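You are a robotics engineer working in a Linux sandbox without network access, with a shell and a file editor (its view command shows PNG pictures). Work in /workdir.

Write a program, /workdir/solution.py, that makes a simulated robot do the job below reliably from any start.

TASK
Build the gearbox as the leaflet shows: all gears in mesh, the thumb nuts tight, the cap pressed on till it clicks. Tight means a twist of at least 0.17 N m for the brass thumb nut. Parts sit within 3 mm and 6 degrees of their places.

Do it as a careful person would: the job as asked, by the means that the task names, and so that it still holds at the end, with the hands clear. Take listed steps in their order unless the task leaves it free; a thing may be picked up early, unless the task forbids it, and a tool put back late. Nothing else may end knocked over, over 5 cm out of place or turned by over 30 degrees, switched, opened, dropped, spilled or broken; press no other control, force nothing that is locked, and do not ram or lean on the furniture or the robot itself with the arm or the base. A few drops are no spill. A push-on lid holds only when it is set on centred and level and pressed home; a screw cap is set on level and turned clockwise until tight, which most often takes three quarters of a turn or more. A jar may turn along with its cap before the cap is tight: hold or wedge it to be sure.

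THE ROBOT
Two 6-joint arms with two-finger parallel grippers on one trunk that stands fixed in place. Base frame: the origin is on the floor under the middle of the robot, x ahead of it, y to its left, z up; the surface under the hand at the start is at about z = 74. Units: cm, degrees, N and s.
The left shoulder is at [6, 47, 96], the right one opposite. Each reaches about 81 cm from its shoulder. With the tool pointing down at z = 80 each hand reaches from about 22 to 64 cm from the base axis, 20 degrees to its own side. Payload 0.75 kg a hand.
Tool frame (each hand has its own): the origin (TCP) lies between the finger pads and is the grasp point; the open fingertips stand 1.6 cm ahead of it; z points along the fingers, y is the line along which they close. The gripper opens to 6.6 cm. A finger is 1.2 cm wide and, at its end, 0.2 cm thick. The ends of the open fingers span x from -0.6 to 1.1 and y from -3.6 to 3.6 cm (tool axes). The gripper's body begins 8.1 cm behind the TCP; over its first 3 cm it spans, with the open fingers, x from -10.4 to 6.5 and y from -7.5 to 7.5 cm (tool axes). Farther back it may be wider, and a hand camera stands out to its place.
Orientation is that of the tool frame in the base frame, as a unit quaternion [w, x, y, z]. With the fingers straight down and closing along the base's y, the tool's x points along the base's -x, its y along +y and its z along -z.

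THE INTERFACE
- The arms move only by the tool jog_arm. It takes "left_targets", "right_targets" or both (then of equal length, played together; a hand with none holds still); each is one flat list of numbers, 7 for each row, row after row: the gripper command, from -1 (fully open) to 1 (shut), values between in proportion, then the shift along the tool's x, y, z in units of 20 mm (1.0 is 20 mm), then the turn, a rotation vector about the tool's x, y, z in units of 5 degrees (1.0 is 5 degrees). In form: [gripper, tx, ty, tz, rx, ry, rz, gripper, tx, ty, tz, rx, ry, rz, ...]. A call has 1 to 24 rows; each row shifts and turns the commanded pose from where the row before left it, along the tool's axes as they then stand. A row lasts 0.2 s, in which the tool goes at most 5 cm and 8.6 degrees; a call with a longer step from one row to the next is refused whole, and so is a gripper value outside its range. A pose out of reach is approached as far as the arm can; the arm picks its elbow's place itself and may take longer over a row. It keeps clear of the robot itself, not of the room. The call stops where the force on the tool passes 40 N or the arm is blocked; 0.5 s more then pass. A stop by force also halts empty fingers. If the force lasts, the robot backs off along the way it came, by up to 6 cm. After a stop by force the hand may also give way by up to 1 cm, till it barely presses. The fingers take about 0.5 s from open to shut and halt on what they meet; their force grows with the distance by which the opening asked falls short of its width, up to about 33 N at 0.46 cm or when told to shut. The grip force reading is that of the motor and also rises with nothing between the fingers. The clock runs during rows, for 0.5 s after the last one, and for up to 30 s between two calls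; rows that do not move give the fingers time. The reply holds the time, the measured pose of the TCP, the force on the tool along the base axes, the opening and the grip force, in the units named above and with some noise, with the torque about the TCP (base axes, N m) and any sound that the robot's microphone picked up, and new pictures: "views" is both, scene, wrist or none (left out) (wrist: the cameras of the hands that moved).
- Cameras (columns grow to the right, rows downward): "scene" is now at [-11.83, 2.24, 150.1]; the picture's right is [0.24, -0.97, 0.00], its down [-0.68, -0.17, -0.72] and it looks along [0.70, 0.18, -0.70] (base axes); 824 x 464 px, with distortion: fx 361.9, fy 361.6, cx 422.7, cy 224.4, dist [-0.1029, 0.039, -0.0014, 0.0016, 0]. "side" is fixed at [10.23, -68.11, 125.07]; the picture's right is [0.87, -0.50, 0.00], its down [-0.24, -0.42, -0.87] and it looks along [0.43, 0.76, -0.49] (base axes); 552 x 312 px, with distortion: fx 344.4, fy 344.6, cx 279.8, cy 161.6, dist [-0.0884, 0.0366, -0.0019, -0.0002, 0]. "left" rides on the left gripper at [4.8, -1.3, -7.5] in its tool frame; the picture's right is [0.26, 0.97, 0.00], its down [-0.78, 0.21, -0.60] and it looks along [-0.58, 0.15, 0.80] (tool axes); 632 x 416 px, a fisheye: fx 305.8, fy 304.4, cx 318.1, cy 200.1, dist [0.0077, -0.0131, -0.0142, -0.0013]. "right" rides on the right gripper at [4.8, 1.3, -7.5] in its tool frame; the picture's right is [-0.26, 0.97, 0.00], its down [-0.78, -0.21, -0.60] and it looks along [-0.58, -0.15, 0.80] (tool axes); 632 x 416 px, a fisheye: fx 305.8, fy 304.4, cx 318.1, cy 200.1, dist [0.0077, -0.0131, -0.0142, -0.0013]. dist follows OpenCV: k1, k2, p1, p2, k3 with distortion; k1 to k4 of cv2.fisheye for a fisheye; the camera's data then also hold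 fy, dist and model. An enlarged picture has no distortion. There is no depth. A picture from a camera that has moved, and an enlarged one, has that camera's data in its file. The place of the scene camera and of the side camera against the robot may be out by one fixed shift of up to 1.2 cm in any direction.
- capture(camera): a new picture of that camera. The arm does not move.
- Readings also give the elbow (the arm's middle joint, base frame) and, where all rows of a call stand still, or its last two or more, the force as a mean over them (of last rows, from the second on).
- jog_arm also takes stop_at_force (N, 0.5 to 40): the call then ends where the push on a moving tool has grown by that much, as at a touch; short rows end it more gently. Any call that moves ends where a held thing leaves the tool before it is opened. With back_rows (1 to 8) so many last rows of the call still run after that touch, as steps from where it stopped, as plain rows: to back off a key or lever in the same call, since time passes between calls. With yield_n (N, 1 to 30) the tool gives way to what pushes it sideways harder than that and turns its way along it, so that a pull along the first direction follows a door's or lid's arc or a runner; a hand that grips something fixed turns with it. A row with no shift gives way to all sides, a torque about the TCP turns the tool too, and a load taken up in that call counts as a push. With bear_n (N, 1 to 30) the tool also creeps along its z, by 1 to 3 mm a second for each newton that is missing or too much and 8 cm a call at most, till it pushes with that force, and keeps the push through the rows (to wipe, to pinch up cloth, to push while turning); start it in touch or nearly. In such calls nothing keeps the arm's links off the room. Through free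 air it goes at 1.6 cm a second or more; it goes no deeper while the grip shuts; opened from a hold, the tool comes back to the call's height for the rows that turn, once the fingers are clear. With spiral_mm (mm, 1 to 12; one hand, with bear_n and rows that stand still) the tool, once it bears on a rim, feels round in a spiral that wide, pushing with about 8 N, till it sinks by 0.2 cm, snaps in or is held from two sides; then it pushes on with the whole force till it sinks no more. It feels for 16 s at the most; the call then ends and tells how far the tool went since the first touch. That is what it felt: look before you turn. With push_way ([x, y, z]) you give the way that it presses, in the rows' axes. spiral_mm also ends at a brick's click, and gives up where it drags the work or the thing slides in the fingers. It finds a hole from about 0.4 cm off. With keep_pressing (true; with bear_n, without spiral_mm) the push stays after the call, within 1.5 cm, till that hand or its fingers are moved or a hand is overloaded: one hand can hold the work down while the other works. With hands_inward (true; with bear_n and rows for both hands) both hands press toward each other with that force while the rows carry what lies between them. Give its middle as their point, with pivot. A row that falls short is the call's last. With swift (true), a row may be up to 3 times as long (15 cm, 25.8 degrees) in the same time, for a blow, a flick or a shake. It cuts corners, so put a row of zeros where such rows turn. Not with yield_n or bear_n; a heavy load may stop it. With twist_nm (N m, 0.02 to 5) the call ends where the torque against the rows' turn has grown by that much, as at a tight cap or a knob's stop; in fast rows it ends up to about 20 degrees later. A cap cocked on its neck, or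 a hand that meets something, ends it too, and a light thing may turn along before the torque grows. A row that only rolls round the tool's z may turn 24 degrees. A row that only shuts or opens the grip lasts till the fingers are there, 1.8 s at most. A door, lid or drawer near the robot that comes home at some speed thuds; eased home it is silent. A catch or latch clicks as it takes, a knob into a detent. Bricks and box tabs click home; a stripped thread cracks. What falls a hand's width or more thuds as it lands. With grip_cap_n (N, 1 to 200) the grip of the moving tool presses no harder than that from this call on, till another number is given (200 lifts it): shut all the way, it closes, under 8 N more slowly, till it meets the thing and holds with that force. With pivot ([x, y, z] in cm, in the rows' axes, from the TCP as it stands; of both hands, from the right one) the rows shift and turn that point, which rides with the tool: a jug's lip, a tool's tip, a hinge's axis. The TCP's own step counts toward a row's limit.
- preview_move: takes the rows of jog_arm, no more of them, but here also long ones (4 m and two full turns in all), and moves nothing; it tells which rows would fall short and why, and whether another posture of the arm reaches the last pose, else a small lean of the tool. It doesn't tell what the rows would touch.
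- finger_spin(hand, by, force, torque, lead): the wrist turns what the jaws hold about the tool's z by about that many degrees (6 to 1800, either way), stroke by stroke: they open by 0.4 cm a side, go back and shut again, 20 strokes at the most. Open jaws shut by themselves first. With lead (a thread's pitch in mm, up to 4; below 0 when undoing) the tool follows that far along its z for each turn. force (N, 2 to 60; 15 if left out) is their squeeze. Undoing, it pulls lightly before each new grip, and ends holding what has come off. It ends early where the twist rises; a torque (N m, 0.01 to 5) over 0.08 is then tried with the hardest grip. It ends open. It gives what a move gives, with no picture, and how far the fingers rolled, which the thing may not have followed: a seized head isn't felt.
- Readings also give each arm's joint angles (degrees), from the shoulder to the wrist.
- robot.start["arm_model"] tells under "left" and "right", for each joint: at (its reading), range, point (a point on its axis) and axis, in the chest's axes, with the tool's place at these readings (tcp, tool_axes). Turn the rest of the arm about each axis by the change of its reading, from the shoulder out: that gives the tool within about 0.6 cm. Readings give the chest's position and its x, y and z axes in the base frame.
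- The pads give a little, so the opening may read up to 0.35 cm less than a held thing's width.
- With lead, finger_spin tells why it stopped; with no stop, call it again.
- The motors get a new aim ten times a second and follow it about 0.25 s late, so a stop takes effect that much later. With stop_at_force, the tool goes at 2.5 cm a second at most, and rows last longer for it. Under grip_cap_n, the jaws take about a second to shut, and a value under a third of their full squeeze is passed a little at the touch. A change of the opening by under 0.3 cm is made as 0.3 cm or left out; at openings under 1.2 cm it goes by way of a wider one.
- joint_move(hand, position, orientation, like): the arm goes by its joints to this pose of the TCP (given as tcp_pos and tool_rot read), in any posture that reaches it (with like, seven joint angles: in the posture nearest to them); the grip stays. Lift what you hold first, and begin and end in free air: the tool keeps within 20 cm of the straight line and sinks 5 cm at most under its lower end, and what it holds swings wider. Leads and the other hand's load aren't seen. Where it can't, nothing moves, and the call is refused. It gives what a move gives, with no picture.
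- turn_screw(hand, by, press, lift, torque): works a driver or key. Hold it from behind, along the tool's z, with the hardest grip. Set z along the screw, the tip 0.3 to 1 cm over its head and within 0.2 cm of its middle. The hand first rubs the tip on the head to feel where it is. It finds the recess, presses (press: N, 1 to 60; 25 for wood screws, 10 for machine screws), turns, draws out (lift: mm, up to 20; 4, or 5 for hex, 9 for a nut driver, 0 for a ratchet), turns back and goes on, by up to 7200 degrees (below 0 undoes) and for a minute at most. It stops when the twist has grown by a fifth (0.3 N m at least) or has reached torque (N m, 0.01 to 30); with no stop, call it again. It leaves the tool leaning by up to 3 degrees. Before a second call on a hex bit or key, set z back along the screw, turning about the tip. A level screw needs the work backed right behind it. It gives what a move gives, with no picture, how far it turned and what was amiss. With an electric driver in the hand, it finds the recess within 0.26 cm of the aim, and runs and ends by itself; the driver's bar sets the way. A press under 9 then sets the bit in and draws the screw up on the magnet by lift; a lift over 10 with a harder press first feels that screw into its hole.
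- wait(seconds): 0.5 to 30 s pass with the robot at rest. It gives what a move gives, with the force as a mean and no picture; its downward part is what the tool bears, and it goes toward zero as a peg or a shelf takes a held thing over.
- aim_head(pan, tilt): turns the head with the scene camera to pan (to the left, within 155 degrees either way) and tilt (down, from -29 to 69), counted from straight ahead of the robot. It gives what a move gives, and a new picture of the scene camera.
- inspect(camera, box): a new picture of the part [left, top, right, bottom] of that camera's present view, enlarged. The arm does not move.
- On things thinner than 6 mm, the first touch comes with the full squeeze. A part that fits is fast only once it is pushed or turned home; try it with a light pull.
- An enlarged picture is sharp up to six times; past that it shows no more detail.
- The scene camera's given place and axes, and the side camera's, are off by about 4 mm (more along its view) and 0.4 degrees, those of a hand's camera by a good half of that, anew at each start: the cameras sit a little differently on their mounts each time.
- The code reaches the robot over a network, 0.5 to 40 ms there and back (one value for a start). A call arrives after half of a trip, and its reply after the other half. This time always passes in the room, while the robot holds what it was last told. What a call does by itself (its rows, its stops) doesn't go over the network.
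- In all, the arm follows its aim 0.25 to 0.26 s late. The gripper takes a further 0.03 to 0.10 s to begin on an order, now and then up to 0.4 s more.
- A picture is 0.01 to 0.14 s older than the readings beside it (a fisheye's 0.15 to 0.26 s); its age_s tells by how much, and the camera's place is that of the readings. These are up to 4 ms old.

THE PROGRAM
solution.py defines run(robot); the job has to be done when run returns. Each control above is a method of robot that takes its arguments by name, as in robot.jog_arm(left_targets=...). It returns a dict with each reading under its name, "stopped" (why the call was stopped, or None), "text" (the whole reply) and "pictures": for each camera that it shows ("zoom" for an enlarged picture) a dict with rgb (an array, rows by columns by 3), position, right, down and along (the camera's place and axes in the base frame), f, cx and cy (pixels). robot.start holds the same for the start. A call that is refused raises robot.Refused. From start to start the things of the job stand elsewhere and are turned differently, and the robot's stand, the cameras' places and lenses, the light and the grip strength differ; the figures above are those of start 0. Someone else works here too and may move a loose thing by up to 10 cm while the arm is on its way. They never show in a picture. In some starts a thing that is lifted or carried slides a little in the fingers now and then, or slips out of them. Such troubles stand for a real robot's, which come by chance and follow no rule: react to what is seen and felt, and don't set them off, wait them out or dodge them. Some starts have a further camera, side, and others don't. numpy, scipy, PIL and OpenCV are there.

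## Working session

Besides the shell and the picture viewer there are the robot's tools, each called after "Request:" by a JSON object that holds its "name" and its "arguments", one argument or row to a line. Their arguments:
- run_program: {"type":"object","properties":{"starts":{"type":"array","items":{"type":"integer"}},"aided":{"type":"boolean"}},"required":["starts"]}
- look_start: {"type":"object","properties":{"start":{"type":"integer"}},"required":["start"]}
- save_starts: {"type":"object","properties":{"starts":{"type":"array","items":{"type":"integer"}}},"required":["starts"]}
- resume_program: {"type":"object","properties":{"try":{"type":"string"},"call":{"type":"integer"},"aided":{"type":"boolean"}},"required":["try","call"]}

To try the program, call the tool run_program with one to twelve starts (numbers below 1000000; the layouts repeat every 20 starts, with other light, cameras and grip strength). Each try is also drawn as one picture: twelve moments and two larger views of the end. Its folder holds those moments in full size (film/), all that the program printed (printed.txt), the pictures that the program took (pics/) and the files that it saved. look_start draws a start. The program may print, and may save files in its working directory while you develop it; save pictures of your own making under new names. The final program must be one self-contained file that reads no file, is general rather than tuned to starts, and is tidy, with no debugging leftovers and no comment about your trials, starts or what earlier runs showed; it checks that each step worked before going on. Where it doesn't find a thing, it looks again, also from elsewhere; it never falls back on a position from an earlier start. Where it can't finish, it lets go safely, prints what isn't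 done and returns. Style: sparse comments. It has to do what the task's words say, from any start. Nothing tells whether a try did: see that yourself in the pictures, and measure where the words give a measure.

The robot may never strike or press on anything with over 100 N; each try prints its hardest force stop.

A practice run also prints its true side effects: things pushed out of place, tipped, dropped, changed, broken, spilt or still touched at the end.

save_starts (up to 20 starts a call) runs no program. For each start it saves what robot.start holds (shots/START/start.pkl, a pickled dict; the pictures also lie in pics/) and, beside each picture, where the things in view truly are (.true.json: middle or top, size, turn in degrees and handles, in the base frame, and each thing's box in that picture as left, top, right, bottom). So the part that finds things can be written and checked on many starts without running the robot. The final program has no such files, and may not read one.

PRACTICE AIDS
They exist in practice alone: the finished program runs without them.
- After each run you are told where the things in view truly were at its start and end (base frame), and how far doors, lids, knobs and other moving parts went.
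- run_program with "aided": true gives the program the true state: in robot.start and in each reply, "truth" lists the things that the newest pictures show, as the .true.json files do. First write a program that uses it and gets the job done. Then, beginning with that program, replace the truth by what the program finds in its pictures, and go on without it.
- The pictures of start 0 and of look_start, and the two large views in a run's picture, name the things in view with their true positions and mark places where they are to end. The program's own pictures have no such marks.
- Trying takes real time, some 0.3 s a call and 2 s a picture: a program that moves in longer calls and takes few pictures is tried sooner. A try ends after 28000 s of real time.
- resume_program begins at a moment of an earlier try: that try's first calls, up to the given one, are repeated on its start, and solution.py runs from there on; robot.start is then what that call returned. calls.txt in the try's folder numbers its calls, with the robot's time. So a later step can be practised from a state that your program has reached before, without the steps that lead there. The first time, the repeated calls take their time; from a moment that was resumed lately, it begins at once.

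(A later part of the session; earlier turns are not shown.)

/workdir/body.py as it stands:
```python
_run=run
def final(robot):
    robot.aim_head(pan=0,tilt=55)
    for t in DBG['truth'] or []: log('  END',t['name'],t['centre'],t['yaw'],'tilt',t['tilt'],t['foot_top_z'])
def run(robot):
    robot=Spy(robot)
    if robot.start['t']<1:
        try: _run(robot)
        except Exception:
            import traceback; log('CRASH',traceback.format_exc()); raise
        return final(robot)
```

```bash
cd /workdir && ls && wc -l src/*.py dbg.py body.py
```

```text
__pycache__
arm0.py
bak
body.py
body1.py
data
dbg.py
dev.py
ed.py
kin.py
lg.sh
mk0.sh
mon.txt
mont.py
pics
runs
shapes_p.py
shots
solution.py
src
st1.py
st2.py
st3.py
st4.py
st5.py
st6.py
start0
t1.py
t10.py
t11.py
t12.py
t13.py
t14.py
t15.py
t16.py
t17.py
t18.py
t19.py
t2.py
t20.py
t21.py
t22.py
t23.py
t24.py
t3.py
t4.py
t5.py
t6.py
t7.py
t8.py
t9.py
v
  193 src/a_geom.py
  105 src/b_parts.py
  179 src/c_view.py
  295 src/d_arm.py
  100 src/e_table.py
   68 src/f_rig.py
  407 src/g_bench.py
  473 src/h_job.py
   52 dbg.py
   11 body.py
 1883 total
01:45 Dec31: implemented run_down due/slow rows, snap, home thresholds; first full runs 038+ (mon.txt = load monitor)
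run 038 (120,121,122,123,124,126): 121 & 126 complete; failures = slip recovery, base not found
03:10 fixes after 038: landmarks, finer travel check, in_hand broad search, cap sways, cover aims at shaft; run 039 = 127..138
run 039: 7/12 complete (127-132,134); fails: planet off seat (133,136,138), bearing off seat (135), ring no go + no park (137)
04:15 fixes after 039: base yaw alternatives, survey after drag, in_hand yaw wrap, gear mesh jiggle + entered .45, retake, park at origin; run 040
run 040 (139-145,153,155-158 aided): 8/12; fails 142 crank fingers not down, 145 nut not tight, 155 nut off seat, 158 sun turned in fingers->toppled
```

```bash
cd /workdir && cat src/a_geom.py src/b_parts.py src/c_view.py
```

```text
"""Builds the planetary gearbox: bearings, ring, planets, sun, cover, thumb nuts, crank, cap.

Units are cm, degrees and N. A pose is a 4 x 4 matrix; a part's origin is the middle of its foot.
"""
from collections import namedtuple
from contextlib import suppress
from functools import lru_cache
from itertools import product

import cv2
import numpy as np
from scipy.spatial import ConvexHull, cKDTree
from scipy.spatial.transform import Rotation

X, Y, Z = np.eye(3)
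TIP = 1.6
Fit = namedtuple('Fit', 'T support information')


def rot(v):
    return cv2.Rodrigues(np.radians(np.asarray(v, float)))[0]


def rotvec(R):
    return np.degrees(Rotation.from_matrix(R[:3, :3]).as_rotvec())


def pose(p=(0, 0, 0), R=None, yaw=0.0):
    T = np.eye(4)
    T[:3, :3] = rot(Z * yaw) if R is None else R
    T[:3, 3] = p
    return T


def inv(T):
    return pose(-T[:3, :3].T @ T[:3, 3], T[:3, :3].T)


def apply(T, P):
    return np.asarray(P, float) @ T[:3, :3].T + T[:3, 3]


def nudge(d):
    return pose(d[:3], rot(d[3:]))


def offset(T):
    return np.r_[T[:3, 3], rotvec(T)]


def difference(A, B):
    """The shift and turn from B to A, along the base's axes."""
    return np.r_[A[:3, 3] - B[:3, 3], rotvec(A[:3, :3] @ B[:3, :3].T)]


def yaw_of(T):
    return np.degrees(np.arctan2(T[1, 0] - T[0, 1], T[0, 0] + T[1, 1]))


def tilt_of(T):
    return np.degrees(np.arccos(np.clip(T[2, 2], -1, 1)))


def wrap(a, period=360.0):
    return (a + period / 2) % period - period / 2


def heading(a):
    return np.array([np.cos(np.radians(a)), np.sin(np.radians(a)), 0.0])


def bearing_of(v):
    return np.degrees(np.arctan2(v[1], v[0]))


def norm(v):
    return float(np.linalg.norm(v))


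def polar(r, a):
    a = np.radians(a)
    return np.stack([r * np.cos(a), r * np.sin(a)], -1)


def circle(r, centre=(0, 0), n=36):
    return polar(r, np.arange(n) * 360 / n) + centre[:2]


def box(x0, x1, y0, y1):
    return np.array([[x0, y0], [x1, y0], [x1, y1], [x0, y1]], float)


def repeated(points, n):
    return np.vstack([np.asarray(points, float) @ rot(Z * 360 * k / n)[:2, :2].T for k in range(n)])


def mirrored(half):
    """An outline's half at y <= 0, followed by its mirror image."""
    half = np.asarray(half, float)
    return np.vstack([half, half[::-1] * [1, -1]])


class Layer:
    """Outlines (the first is the outer one) drawn out from z0 to z1.

    `edges` names those that show in pictures: top, bottom, sides."""
    CELL = 0.025

    def __init__(self, z0, z1, edges, *outlines):
        self.z0, self.z1, self.edges, self.outlines = z0, z1, edges, outlines
        self.corner = outlines[0].min(0) - 4 * self.CELL
        w, h = ((outlines[0].max(0) - self.corner) / self.CELL + 5).astype(int)
        grid = np.zeros((h, w), np.uint8)
        cv2.fillPoly(grid, [np.int32((o - self.corner) / self.CELL * 16) for o in outlines], 1, shift=4)
        self.grid = cv2.erode(grid, np.ones((3, 3), np.uint8)) > 0

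    def hides(self, P, eye):
        d = eye - P
        dz = np.where(np.abs(d[:, 2]) < 1e-6, 1e-6, d[:, 2])
        a, b = (self.z0 + 0.015 - P[:, 2]) / dz, (self.z1 - 0.015 - P[:, 2]) / dz
        lo, hi = np.maximum(np.minimum(a, b), 0), np.minimum(np.maximum(a, b), 1)
        hidden = np.zeros(len(P), bool)
        k = np.nonzero(hi > lo)[0]
        t = lo[k, None] + (hi - lo)[k, None] * np.linspace(0, 1, 14)
        cell = np.rint((P[k, None, :2] + t[..., None] * d[k, None, :2] - self.corner) / self.CELL).astype(int)
        h, w = self.grid.shape
        hidden[k] = self.grid[cell[..., 1].clip(0, h - 1), cell[..., 0].clip(0, w - 1)].any(1)
        return hidden


class Shape:
    """A rigid thing made of layers, with points and tangents along the edges of all but the first `blank` ones."""

    def __init__(self, step, *layers, blank=0):
        self.step, self.layers, self.drawn = step, layers, layers[blank:]
        self.height = max(layer.z1 for layer in layers)
        middle, self.radius = cv2.minEnclosingCircle(np.float32(np.vstack([layer.outlines[0] for layer in layers])))
        self.middle = np.r_[middle, 0]
        points, tangents = [np.zeros((0, 3))], [np.zeros((0, 3))]
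        for layer in self.drawn:
            for outline in layer.outlines:
                d = np.roll(outline, -1, 0) - outline
                length = np.hypot(*d.T)
                n = np.maximum(1, np.rint(length / step)).astype(int)
                i = np.repeat(np.arange(len(outline)), n)
                share = (np.arange(len(i)) - np.repeat(np.cumsum(n) - n, n) + 0.5) / n[i]
                for letter, z in (('t', layer.z1), ('b', layer.z0)):
                    if letter in layer.edges:
                        points.append(np.c_[outline[i] + share[:, None] * d[i], np.full(len(i), z)])
                        tangents.append(np.c_[d[i] / length[i, None], np.zeros(len(i))])
        self.points, self.tangents = np.vstack(points), np.vstack(tangents)

    def edges(self, eye):
        points, tangents = [self.points], [self.tangents]
        for layer in self.drawn:
            if 's' in layer.edges:
                outline = layer.outlines[0]
                d, e = np.roll(outline, -1, 0) - outline, eye[:2] - outline
                facing = d[:, 0] * e[:, 1] - d[:, 1] * e[:, 0] < 0
                n = max(2, int((layer.z1 - layer.z0) / self.step))
                z = layer.z0 + (layer.z1 - layer.z0) * (np.arange(n) + 0.5) / n
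                for corner in outline[facing != np.roll(facing, 1)]:
                    points.append(np.c_[np.tile(corner, (n, 1)), z])
                    tangents.append(np.tile(Z, (n, 1)))
        return np.vstack(points), np.vstack(tangents)

    def hides(self, P, eye):
        hidden = np.zeros(len(P), bool)
        for layer in self.layers:
            hidden |= layer.hides(P, eye)
        return hidden


class Solid:
    """The convex hull of some corners."""

    def __init__(self, corners):
        self.corners, self.hull = np.asarray(corners, float), ConvexHull(corners)
        self.planes = self.hull.equations

    def distance(self, P):
        return (P @ self.planes[:, :3].T + self.planes[:, 3]).max(1)

    def edges(self, eye):
        facing = self.planes[:, :3] @ eye + self.planes[:, 3] > 0
        ends = np.array([self.corners[np.delete(self.hull.simplices[i], k)] for i in np.nonzero(facing)[0]
                         for k in range(3) if not facing[self.hull.neighbors[i, k]]])
        d = ends[:, 1] - ends[:, 0]
        share = np.linspace(0.04, 0.96, 24)[:, None, None]
        return (ends[:, 0] + share * d).reshape(-1, 3), np.tile(d / np.linalg.norm(d, axis=1)[:, None], (24, 1))

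    def hides(self, P, eye):
        return P[:, 2] < TIP - 3.5


def gear_layers():
    full = repeated(mirrored([(1.41, -0.24), (1.8, -0.235), (2.07, -0.065)]), 12)
    roof = repeated(mirrored([(1.41, -0.147), (1.8, -0.1), (2.07, -0.038)]), 12)
    return Layer(0.1, 1.0, 't', full), Layer(1.0, 1.2, 't', roof)


def base_shape():
    plate = repeated(polar(1.18, np.linspace(0, 90, 6)) + 6.105, 4)
    layers = [Layer(0.2, 1.2, 't', plate), Layer(1.2, 1.4, 'b', circle(7.155, n=120), circle(6.65, n=120)),
              Layer(1.4, 1.61, 't', circle(7.155, n=120), circle(6.78, n=120)),
              Layer(0, 3.41, 'ts', box(-10.03, -9.18, -1.96, 1.96)), Layer(0, 1.2, '', box(-9.18, -7, -1.96, 1.96))]
    for p in PINS:
        layers += [Layer(1.2, 1.33, 't', circle(0.535, p, 14)), Layer(1.33, 2.5, 's', circle(0.38, p, 24)),
                   Layer(2.5, 2.75, 't', circle(0.265, p, 12))]
    for p in STUDS:
        layers += [Layer(1.2, 3.68, 'tbs', circle(0.645, p, 20)), Layer(3.68, 5.72, 's', circle(0.3, p, 24)),
                   Layer(5.72, 5.82, 't', circle(0.2, p, 12))]
    return Shape(0.25, *layers)


def bearing_shape():
    return Shape(0.12, Layer(0, 0.7, 'ts', circle(1.08), circle(0.445, n=18)),
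                 Layer(0.69, 0.7, 't', circle(0.935), circle(0.62, n=24)))


def ring_shape():
    def teeth(root, tip):
        return repeated([(5.745, -root), (5.167, -tip), (5.167, tip), (5.745, root)], 36)
    return Shape(0.3, Layer(0, 0.95, '', circle(6.6, n=120), teeth(0.34, 0.1)),
                 Layer(0.95, 1.19, 't', circle(6.528, n=120), teeth(0.196, 0.063)))


def planet_shape():
    return Shape(0.16, *gear_layers(), Layer(1.2, 2.2, 'tbs', circle(1.104)),
                 Layer(2.2, 2.3, 't', circle(1.005), circle(0.448, n=18)))


def sun_shape():
    return Shape(0.16, *gear_layers(), Layer(1.2, 5.4, 'tbs', circle(0.95)), Layer(5.4, 6.25, 'tbs', circle(0.75, n=6)),
                 Layer(6.25, 6.4, 't', circle(0.618, n=6)), Layer(6.4, 7.1, 'ts', circle(0.403, n=16)),
                 Layer(7.1, 7.2, 't', circle(0.302, n=16)))


def cover_shape():
    arm = np.vstack([polar(1.81, np.linspace(-55, -25.9, 4)), polar(1.112, np.linspace(-134.7, -45.3, 7)) + (4.2, 0),
                     [(6.6, -0.79)]])
    outline = repeated(mirrored(arm), 3)
    holes = [circle(0.341, p, 12) for p in polar(4.2, np.array([0, 120, 240]))]
    legs = [Layer(0, 1.31, 'bs', leg) for leg in repeated(box(5.82, 6.6, -0.79, 0.79), 3).reshape(3, 4, 2)]
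    return Shape(0.25, Layer(1.31, 1.5, 'b', outline), Layer(1.5, 2.2, 't', outline, circle(1.03, n=24), *holes), *legs)


def nut_shape():
    return Shape(0.12, Layer(0.35, 1.45, 'bs', circle(1.15)), Layer(1.45, 1.6, 't', circle(1.045), circle(0.341, n=14)))


def crank_shape():
    arm = mirrored([(1.07, -0.74), (5.45, -0.74), (5.8, -0.364)])
    return Shape(0.2, Layer(0, 0.2, 'b', circle(1.303)), Layer(0.2, 0.95, 'ts', circle(1.303), circle(0.768, n=6)),
                 Layer(0, 0.89, 't', arm), Layer(1.6, 2.9, 's', circle(0.74, (5, 0), 24)),
                 Layer(2.9, 3.29, 't', circle(0.507, (5, 0), 18)))


def cap_shape():
    return Shape(0.12, Layer(0, 1.21, 'tbs', circle(1.003)), Layer(1.21, 1.4, '', circle(0.3, n=8)))


def fingers(gap, length=4.5):
    """The two tapering fingers, from their tips back, in the tool's axes."""
    return [Solid([(x, side * (gap / 2 + y), TIP - h) for h in (0, length) for x in (-0.18 - 0.365 * h, 0.83 + 0.183 * h)
                   for y in (0.1 * h, 0.14 + 0.48 * h)]) for side in (1, -1)]


def block(xs, ys, zs):
    return Solid([(x, y, z) for x in xs for y in ys for z in zs])


def knuckles(gap):
    """The fingers' thick roots."""
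    return [Solid([(x, side * (gap / 2 + y), TIP - h) for h, xs, ys in (
        (4.5, (-1.85, 1.7), (0.45, 2.3)), (5.6, (-2.3, 2.0), (0.55, 2.6)), (6.6, (-2.7, 3.0), (0.65, 2.6)),
        (9.2, (-2.9, 3.0), (0.7, 2.6))) for x in xs for y in ys]) for side in (1, -1)]


PINS = np.vstack([(0, 0), polar(3.6, np.array([90, 210, 330]))])
STUDS = polar(4.2, np.array([30, 150, 270]))
SHAPES = dict(base=base_shape(), bearing=bearing_shape(), ring=ring_shape(), planet=planet_shape(), sun=sun_shape(),
              cover=cover_shape(), nut=nut_shape(), crank=crank_shape(), cap=cap_shape())
SHAFT = Shape(0.06, *SHAPES['sun'].layers[3:])
LANDMARKS = dict(SHAPES, **{kind: Shape(SHAPES[kind].step, *SHAPES[kind].layers, blank=blank)
                            for kind, blank in dict(ring=2, planet=3, sun=7, nut=1, crank=5, cap=2).items()})
PERIODS = dict(base=360, bearing=0, ring=10, planet=30, sun=60, cover=120, nut=0, crank=360, cap=0)
PALM = [block((-2.8, 3.3), (-7.5, 7.5), (-7.6, -11)), block((3.3, 6.5), (-2.3, 2.3), (-7.2, -10)),
        block((-11.5, 0), (-3, 3), (-9.8, -16)), block((-5, 5), (-5, 5), (-11, -24))]


def alone(kind):
    return [(SHAPES[kind], np.eye(4))]


@lru_cache(None)
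def hand_solids(gap):
    return fingers(gap) + knuckles(gap) + PALM

def best_of(fits):
    return max(fits, key=lambda fit: fit.support, default=Fit(np.eye(4), 0.0, np.zeros((6, 6))))


def camera_pose(picture):
    axes = np.column_stack([picture['right'], picture['down'], picture['along']])
    return pose(picture['position'], Rotation.from_matrix(axes).as_matrix())


def enlarge(robot, camera, lens, middle, half):
    """An enlarged picture `half` to either side of `middle`, both given in the plane 1 cm before the camera."""
    size = np.array(lens['rgb'].shape[1::-1])
    ends = np.array([[middle[0] + k * half, middle[1], 1] for k in (-1, 1)])
    K = np.array([[lens['f'], 0, lens['cx']], [0, lens.get('fy', lens['f']), lens['cy']], [0, 0, 1.0]])
    if lens.get('model') == 'fisheye':
        uv = cv2.fisheye.distortPoints(ends[None, :, :2].copy(), K, np.array(lens['dist'], float))[0]
    else:
        uv = cv2.projectPoints(ends, np.zeros(3), np.zeros(3), K, np.array(lens.get('dist', np.zeros(5)), float))[0][:, 0]
    extent = np.array([np.clip(abs(uv[1, 0] - uv[0, 0]) / 2, 25, size[0] / 2), 6])
    centre = np.clip(uv.mean(0), extent, size - extent)
    return robot.inspect(camera=camera, box=np.r_[centre - extent, centre + extent].astype(int).tolist())['pictures']['zoom']


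def panorama(robot, pan, tilt):
    """The whole work area in one large picture, pieced together from enlargements of the head camera."""
    lens = robot.aim_head(pan=pan, tilt=tilt)['pictures']['scene']
    f, size = 1700.0, np.array([2100, 800])
    total, weight = np.zeros((*size[::-1], 3), np.float32), np.zeros((*size[::-1], 1), np.float32)
    for middle in [(x, y) for x in (0, -0.4, 0.4) for y in (-0.113, 0.113)]:
        tile = enlarge(robot, 'scene', lens, middle, 0.225)
        k = f / tile['f']
        M = np.array([[k, 0, size[0] / 2 - k * tile['cx']], [0, k, size[1] / 2 - k * tile['cy']]])
        share = np.minimum.outer(*[np.minimum(np.arange(n), np.arange(n)[::-1]) for n in tile['rgb'].shape[:2]])
        image = cv2.warpAffine(np.float32(tile['rgb']), M, size, flags=cv2.INTER_CUBIC, borderMode=cv2.BORDER_REPLICATE)
        share = cv2.warpAffine(np.float32(share), M, size)[..., None]
        total, weight = total + image * share, weight + share
    rgb = np.uint8((total / np.maximum(weight, 1e-3)).clip(0, 255))
    return View(rgb, f, size / 2, camera_pose(tile))


class View:
    """An enlarged (pinhole) picture and the pose of its camera."""

    def __init__(self, rgb, f, centre, T):
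        self.rgb, self.f, self.centre, self.T = rgb, f, np.array(centre, float), T
        self.size = np.array(self.rgb.shape[1::-1])
        self.image = cv2.GaussianBlur(np.float32(self.rgb / 255.0) ** 0.75 * 255, (0, 0), 0.8)
        self.masked = np.zeros(self.rgb.shape[:2], np.uint8)

    def crop(self, point, radius):
        uv, half = self.project(point), radius * self.f / norm(point - self.T[:3, 3]) + 20
        lo = np.clip(uv - half, 0, self.size - 16).astype(int)
        hi = np.clip(uv + half, lo + 16, self.size).astype(int)
        return View(self.rgb[lo[1]:hi[1], lo[0]:hi[0]], self.f, self.centre - lo, self.T)

    def project(self, P):
        Q = apply(inv(self.T), P)
        return self.centre + self.f * Q[..., :2] / np.maximum(Q[..., 2:], 0.5)

    def on_level(self, uv, z):
        ray = self.T[:3, :3] @ np.r_[(np.asarray(uv) - self.centre) / self.f, 1]
        return self.T[:3, 3] + ray * (z - self.T[2, 3]) / ray[2]

    def cover(self, solids, T, margin):
        """Leaves out what lies behind these solids."""
        for solid in solids:
            outline = cv2.convexHull(np.int32(self.project(apply(T, solid.corners)).clip(-9000, 9000)))
            cv2.fillPoly(self.masked, [outline], 1)
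            cv2.polylines(self.masked, [outline], True, 1, int(2 * margin * self.f / 10) + 1)

    def shows(self, uv, margin=4):
        ok = ((uv > margin) & (uv < self.size - 1 - margin)).all(1)
        cell = np.rint(uv[ok]).astype(int)
        ok[ok] = self.masked[cell[:, 1], cell[:, 0]] == 0
        return ok

    def visible(self, parts, T, others=()):
        """Edge points and tangents, in the frame T, of `parts` (shape, pose in T) that the camera sees."""
        eye = apply(inv(T), self.T[:3, 3])
        found = []
        for shape, S in parts:
            P, D = shape.edges(apply(inv(S), eye))
            found.append(np.c_[apply(S, P), D @ S[:3, :3].T])
        found = np.vstack(found)
        found = found[self.shows(self.project(apply(T, found[:, :3])))]
        for shape, S in list(parts) + [(shape, inv(T) @ W) for shape, W in others]:
            found = found[~shape.hides(apply(inv(S), found[:, :3]), apply(inv(S), eye))]
        return found[:, :3], found[:, 3:]

    def normals(self, P, D, T):
        uv = self.project(apply(T, P))
        d = self.project(apply(T, P + 0.01 * D)) - uv
        return uv, d[:, ::-1] * [1, -1] / (np.hypot(*d.T)[:, None] + 1e-9)

    def profiles(self, uv, normal, reach):
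        """Colour contrast across each edge point, from -reach to reach pixels."""
        line = uv[:, None] + np.arange(-reach - 1, reach + 2)[None, :, None] * normal[:, None]
        along = (normal[:, ::-1] * [1, -1])[:, None]
        colour = sum(cv2.remap(self.image, np.float32(line + k * along), None, cv2.INTER_LINEAR,
                               borderMode=cv2.BORDER_REPLICATE) for k in (-1.5, 0, 1.5)) / 3
        return np.linalg.norm(colour[:, 2:] - colour[:, :-2], axis=2) / 2

    def nearest_edges(self, uv, normal, reach):
        g = self.profiles(uv, normal, reach + 1)
        left, mid, right = g[:, :-2], g[:, 1:-1], g[:, 2:]
        place = np.arange(-reach, reach + 1) + ((left - right) / np.minimum(2 * (left - 2 * mid + right), -1e-6)).clip(-1, 1)
        strength = (mid >= left) * (mid > right) * mid ** 2 / (mid ** 2 + 6 ** 2)
        best = np.argmax(strength * np.exp(-(place / reach) ** 2 * 1.5), 1)
        rows = np.arange(len(uv))
        return place[rows, best], strength[rows, best]

    def edge_maps(self, blur):
        """For eight directions, how near each pixel is to a sharp edge facing that way."""
        gx, gy = cv2.Sobel(self.image, -1, 1, 0) / 8, cv2.Sobel(self.image, -1, 0, 1) / 8
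        xx, xy, yy = (gx * gx).sum(2), (gx * gy).sum(2), (gy * gy).sum(2)
        power, angle = xx + yy, np.arctan2(2 * xy, xx - yy)
        strength = power / (power + 7 ** 2) * (self.masked == 0)
        maps = []
        for k in range(8):
            m = np.float32(strength * np.maximum(np.cos(angle - k * np.pi / 4), 0) ** 2)
            m = cv2.dilate(m, np.ones((blur, blur), np.uint8))
            maps.append(cv2.GaussianBlur(m, (0, 0), blur / 2) - 0.5 * cv2.blur(m, (6 * blur + 1, 6 * blur + 1)))
        return np.array(maps)

    def search(self, parts, guesses, reach, others=(), level=False, keep=3):
        """The best poses found by sliding each guess up to `reach` cm across the picture."""
        scale = self.f / norm(guesses[0][:3, 3] - self.T[:3, 3])
        stride = int(np.clip(round(reach * scale / 18), 2, 4))
        maps = self.edge_maps(stride + 1 | 1)
        span = int(reach * scale / stride + 1)
        pad = span * stride + 2
        maps = np.pad(maps, ((0, 0), (pad, pad), (pad, pad)))
        ranked = []
        for T in guesses:
            P, D = self.visible(parts, T, others)
            if len(P) < 12:
                continue
            uv, normal = self.normals(P, D, T)
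            facing = np.rint(np.arctan2(normal[:, 1], normal[:, 0]) / np.pi * 8).astype(int) % 8
            score = np.zeros((2 * span + 1, 2 * span + 1), np.float32)
            for k, (u, v) in zip(facing, np.rint(uv).astype(int) + 2):
                score += maps[k, v:v + 2 * span * stride + 1:stride, u:u + 2 * span * stride + 1:stride]
            score /= len(P) + 10
            middle = apply(T, P.mean(0))
            for _ in range(2):
                v, u = np.unravel_index(score.argmax(), score.shape)
                shift = (np.array([u, v]) - span) * stride
                if level:
                    move = pose(self.on_level(self.project(middle) + shift, middle[2]) - middle)
                else:
                    move = self.T @ nudge(np.degrees([0, 0, 0, -shift[1], shift[0], 0]) / self.f) @ inv(self.T)
                ranked.append((score[v, u], move @ T))
                score[max(v - 2, 0):v + 3, max(u - 2, 0):u + 3] = -1
        return [T for _, T in sorted(ranked, key=lambda item: -item[0])[:keep]]

    def refine(self, parts, T, sigma, others=(), prior=None, reaches=(9, 6, 4, 3, 2)):
        """Fits the edges to the picture, held to `prior` by `sigma`. The support is the share of edges found."""
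        prior = T if prior is None else prior
        stiffness = np.diag(1 / np.asarray(sigma, float) ** 2)
        for i, reach in enumerate(reaches):
            if i % 2 == 0:
                P, D = self.visible(parts, T, others)
            if len(P) < 12:
                return Fit(T, 0.0, np.zeros((6, 6)))
            uv, normal = self.normals(P, D, T)
            miss, strength = self.nearest_edges(uv, normal, reach)
            J = np.column_stack([((self.project(apply(T @ nudge(e), P)) - uv) * normal).sum(1) * 1e3
                                 for e in np.eye(6) * 1e-3])
            away, step = offset(inv(prior) @ T), np.zeros(6)
            for _ in range(4):
                w = strength / (1 + ((miss - J @ step) / (0.25 * reach)) ** 2) ** 2 * 40 / max(len(P), 120)
                step = np.linalg.solve(J.T @ (J * w[:, None]) + stiffness, J.T @ (w * miss) - stiffness @ away)
            T = T @ nudge(step)
        return Fit(T, np.sum(strength * np.exp(-(miss - J @ step) ** 2 / 1.5)) / (len(P) + 5), J.T @ (J * w[:, None]))

    def locate(self, parts, guesses, reach, sigma, others=(), level=False, keep=3):
        return best_of(self.refine(parts, T, sigma, others) for T in self.search(parts, guesses, reach, others, level, keep))
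```

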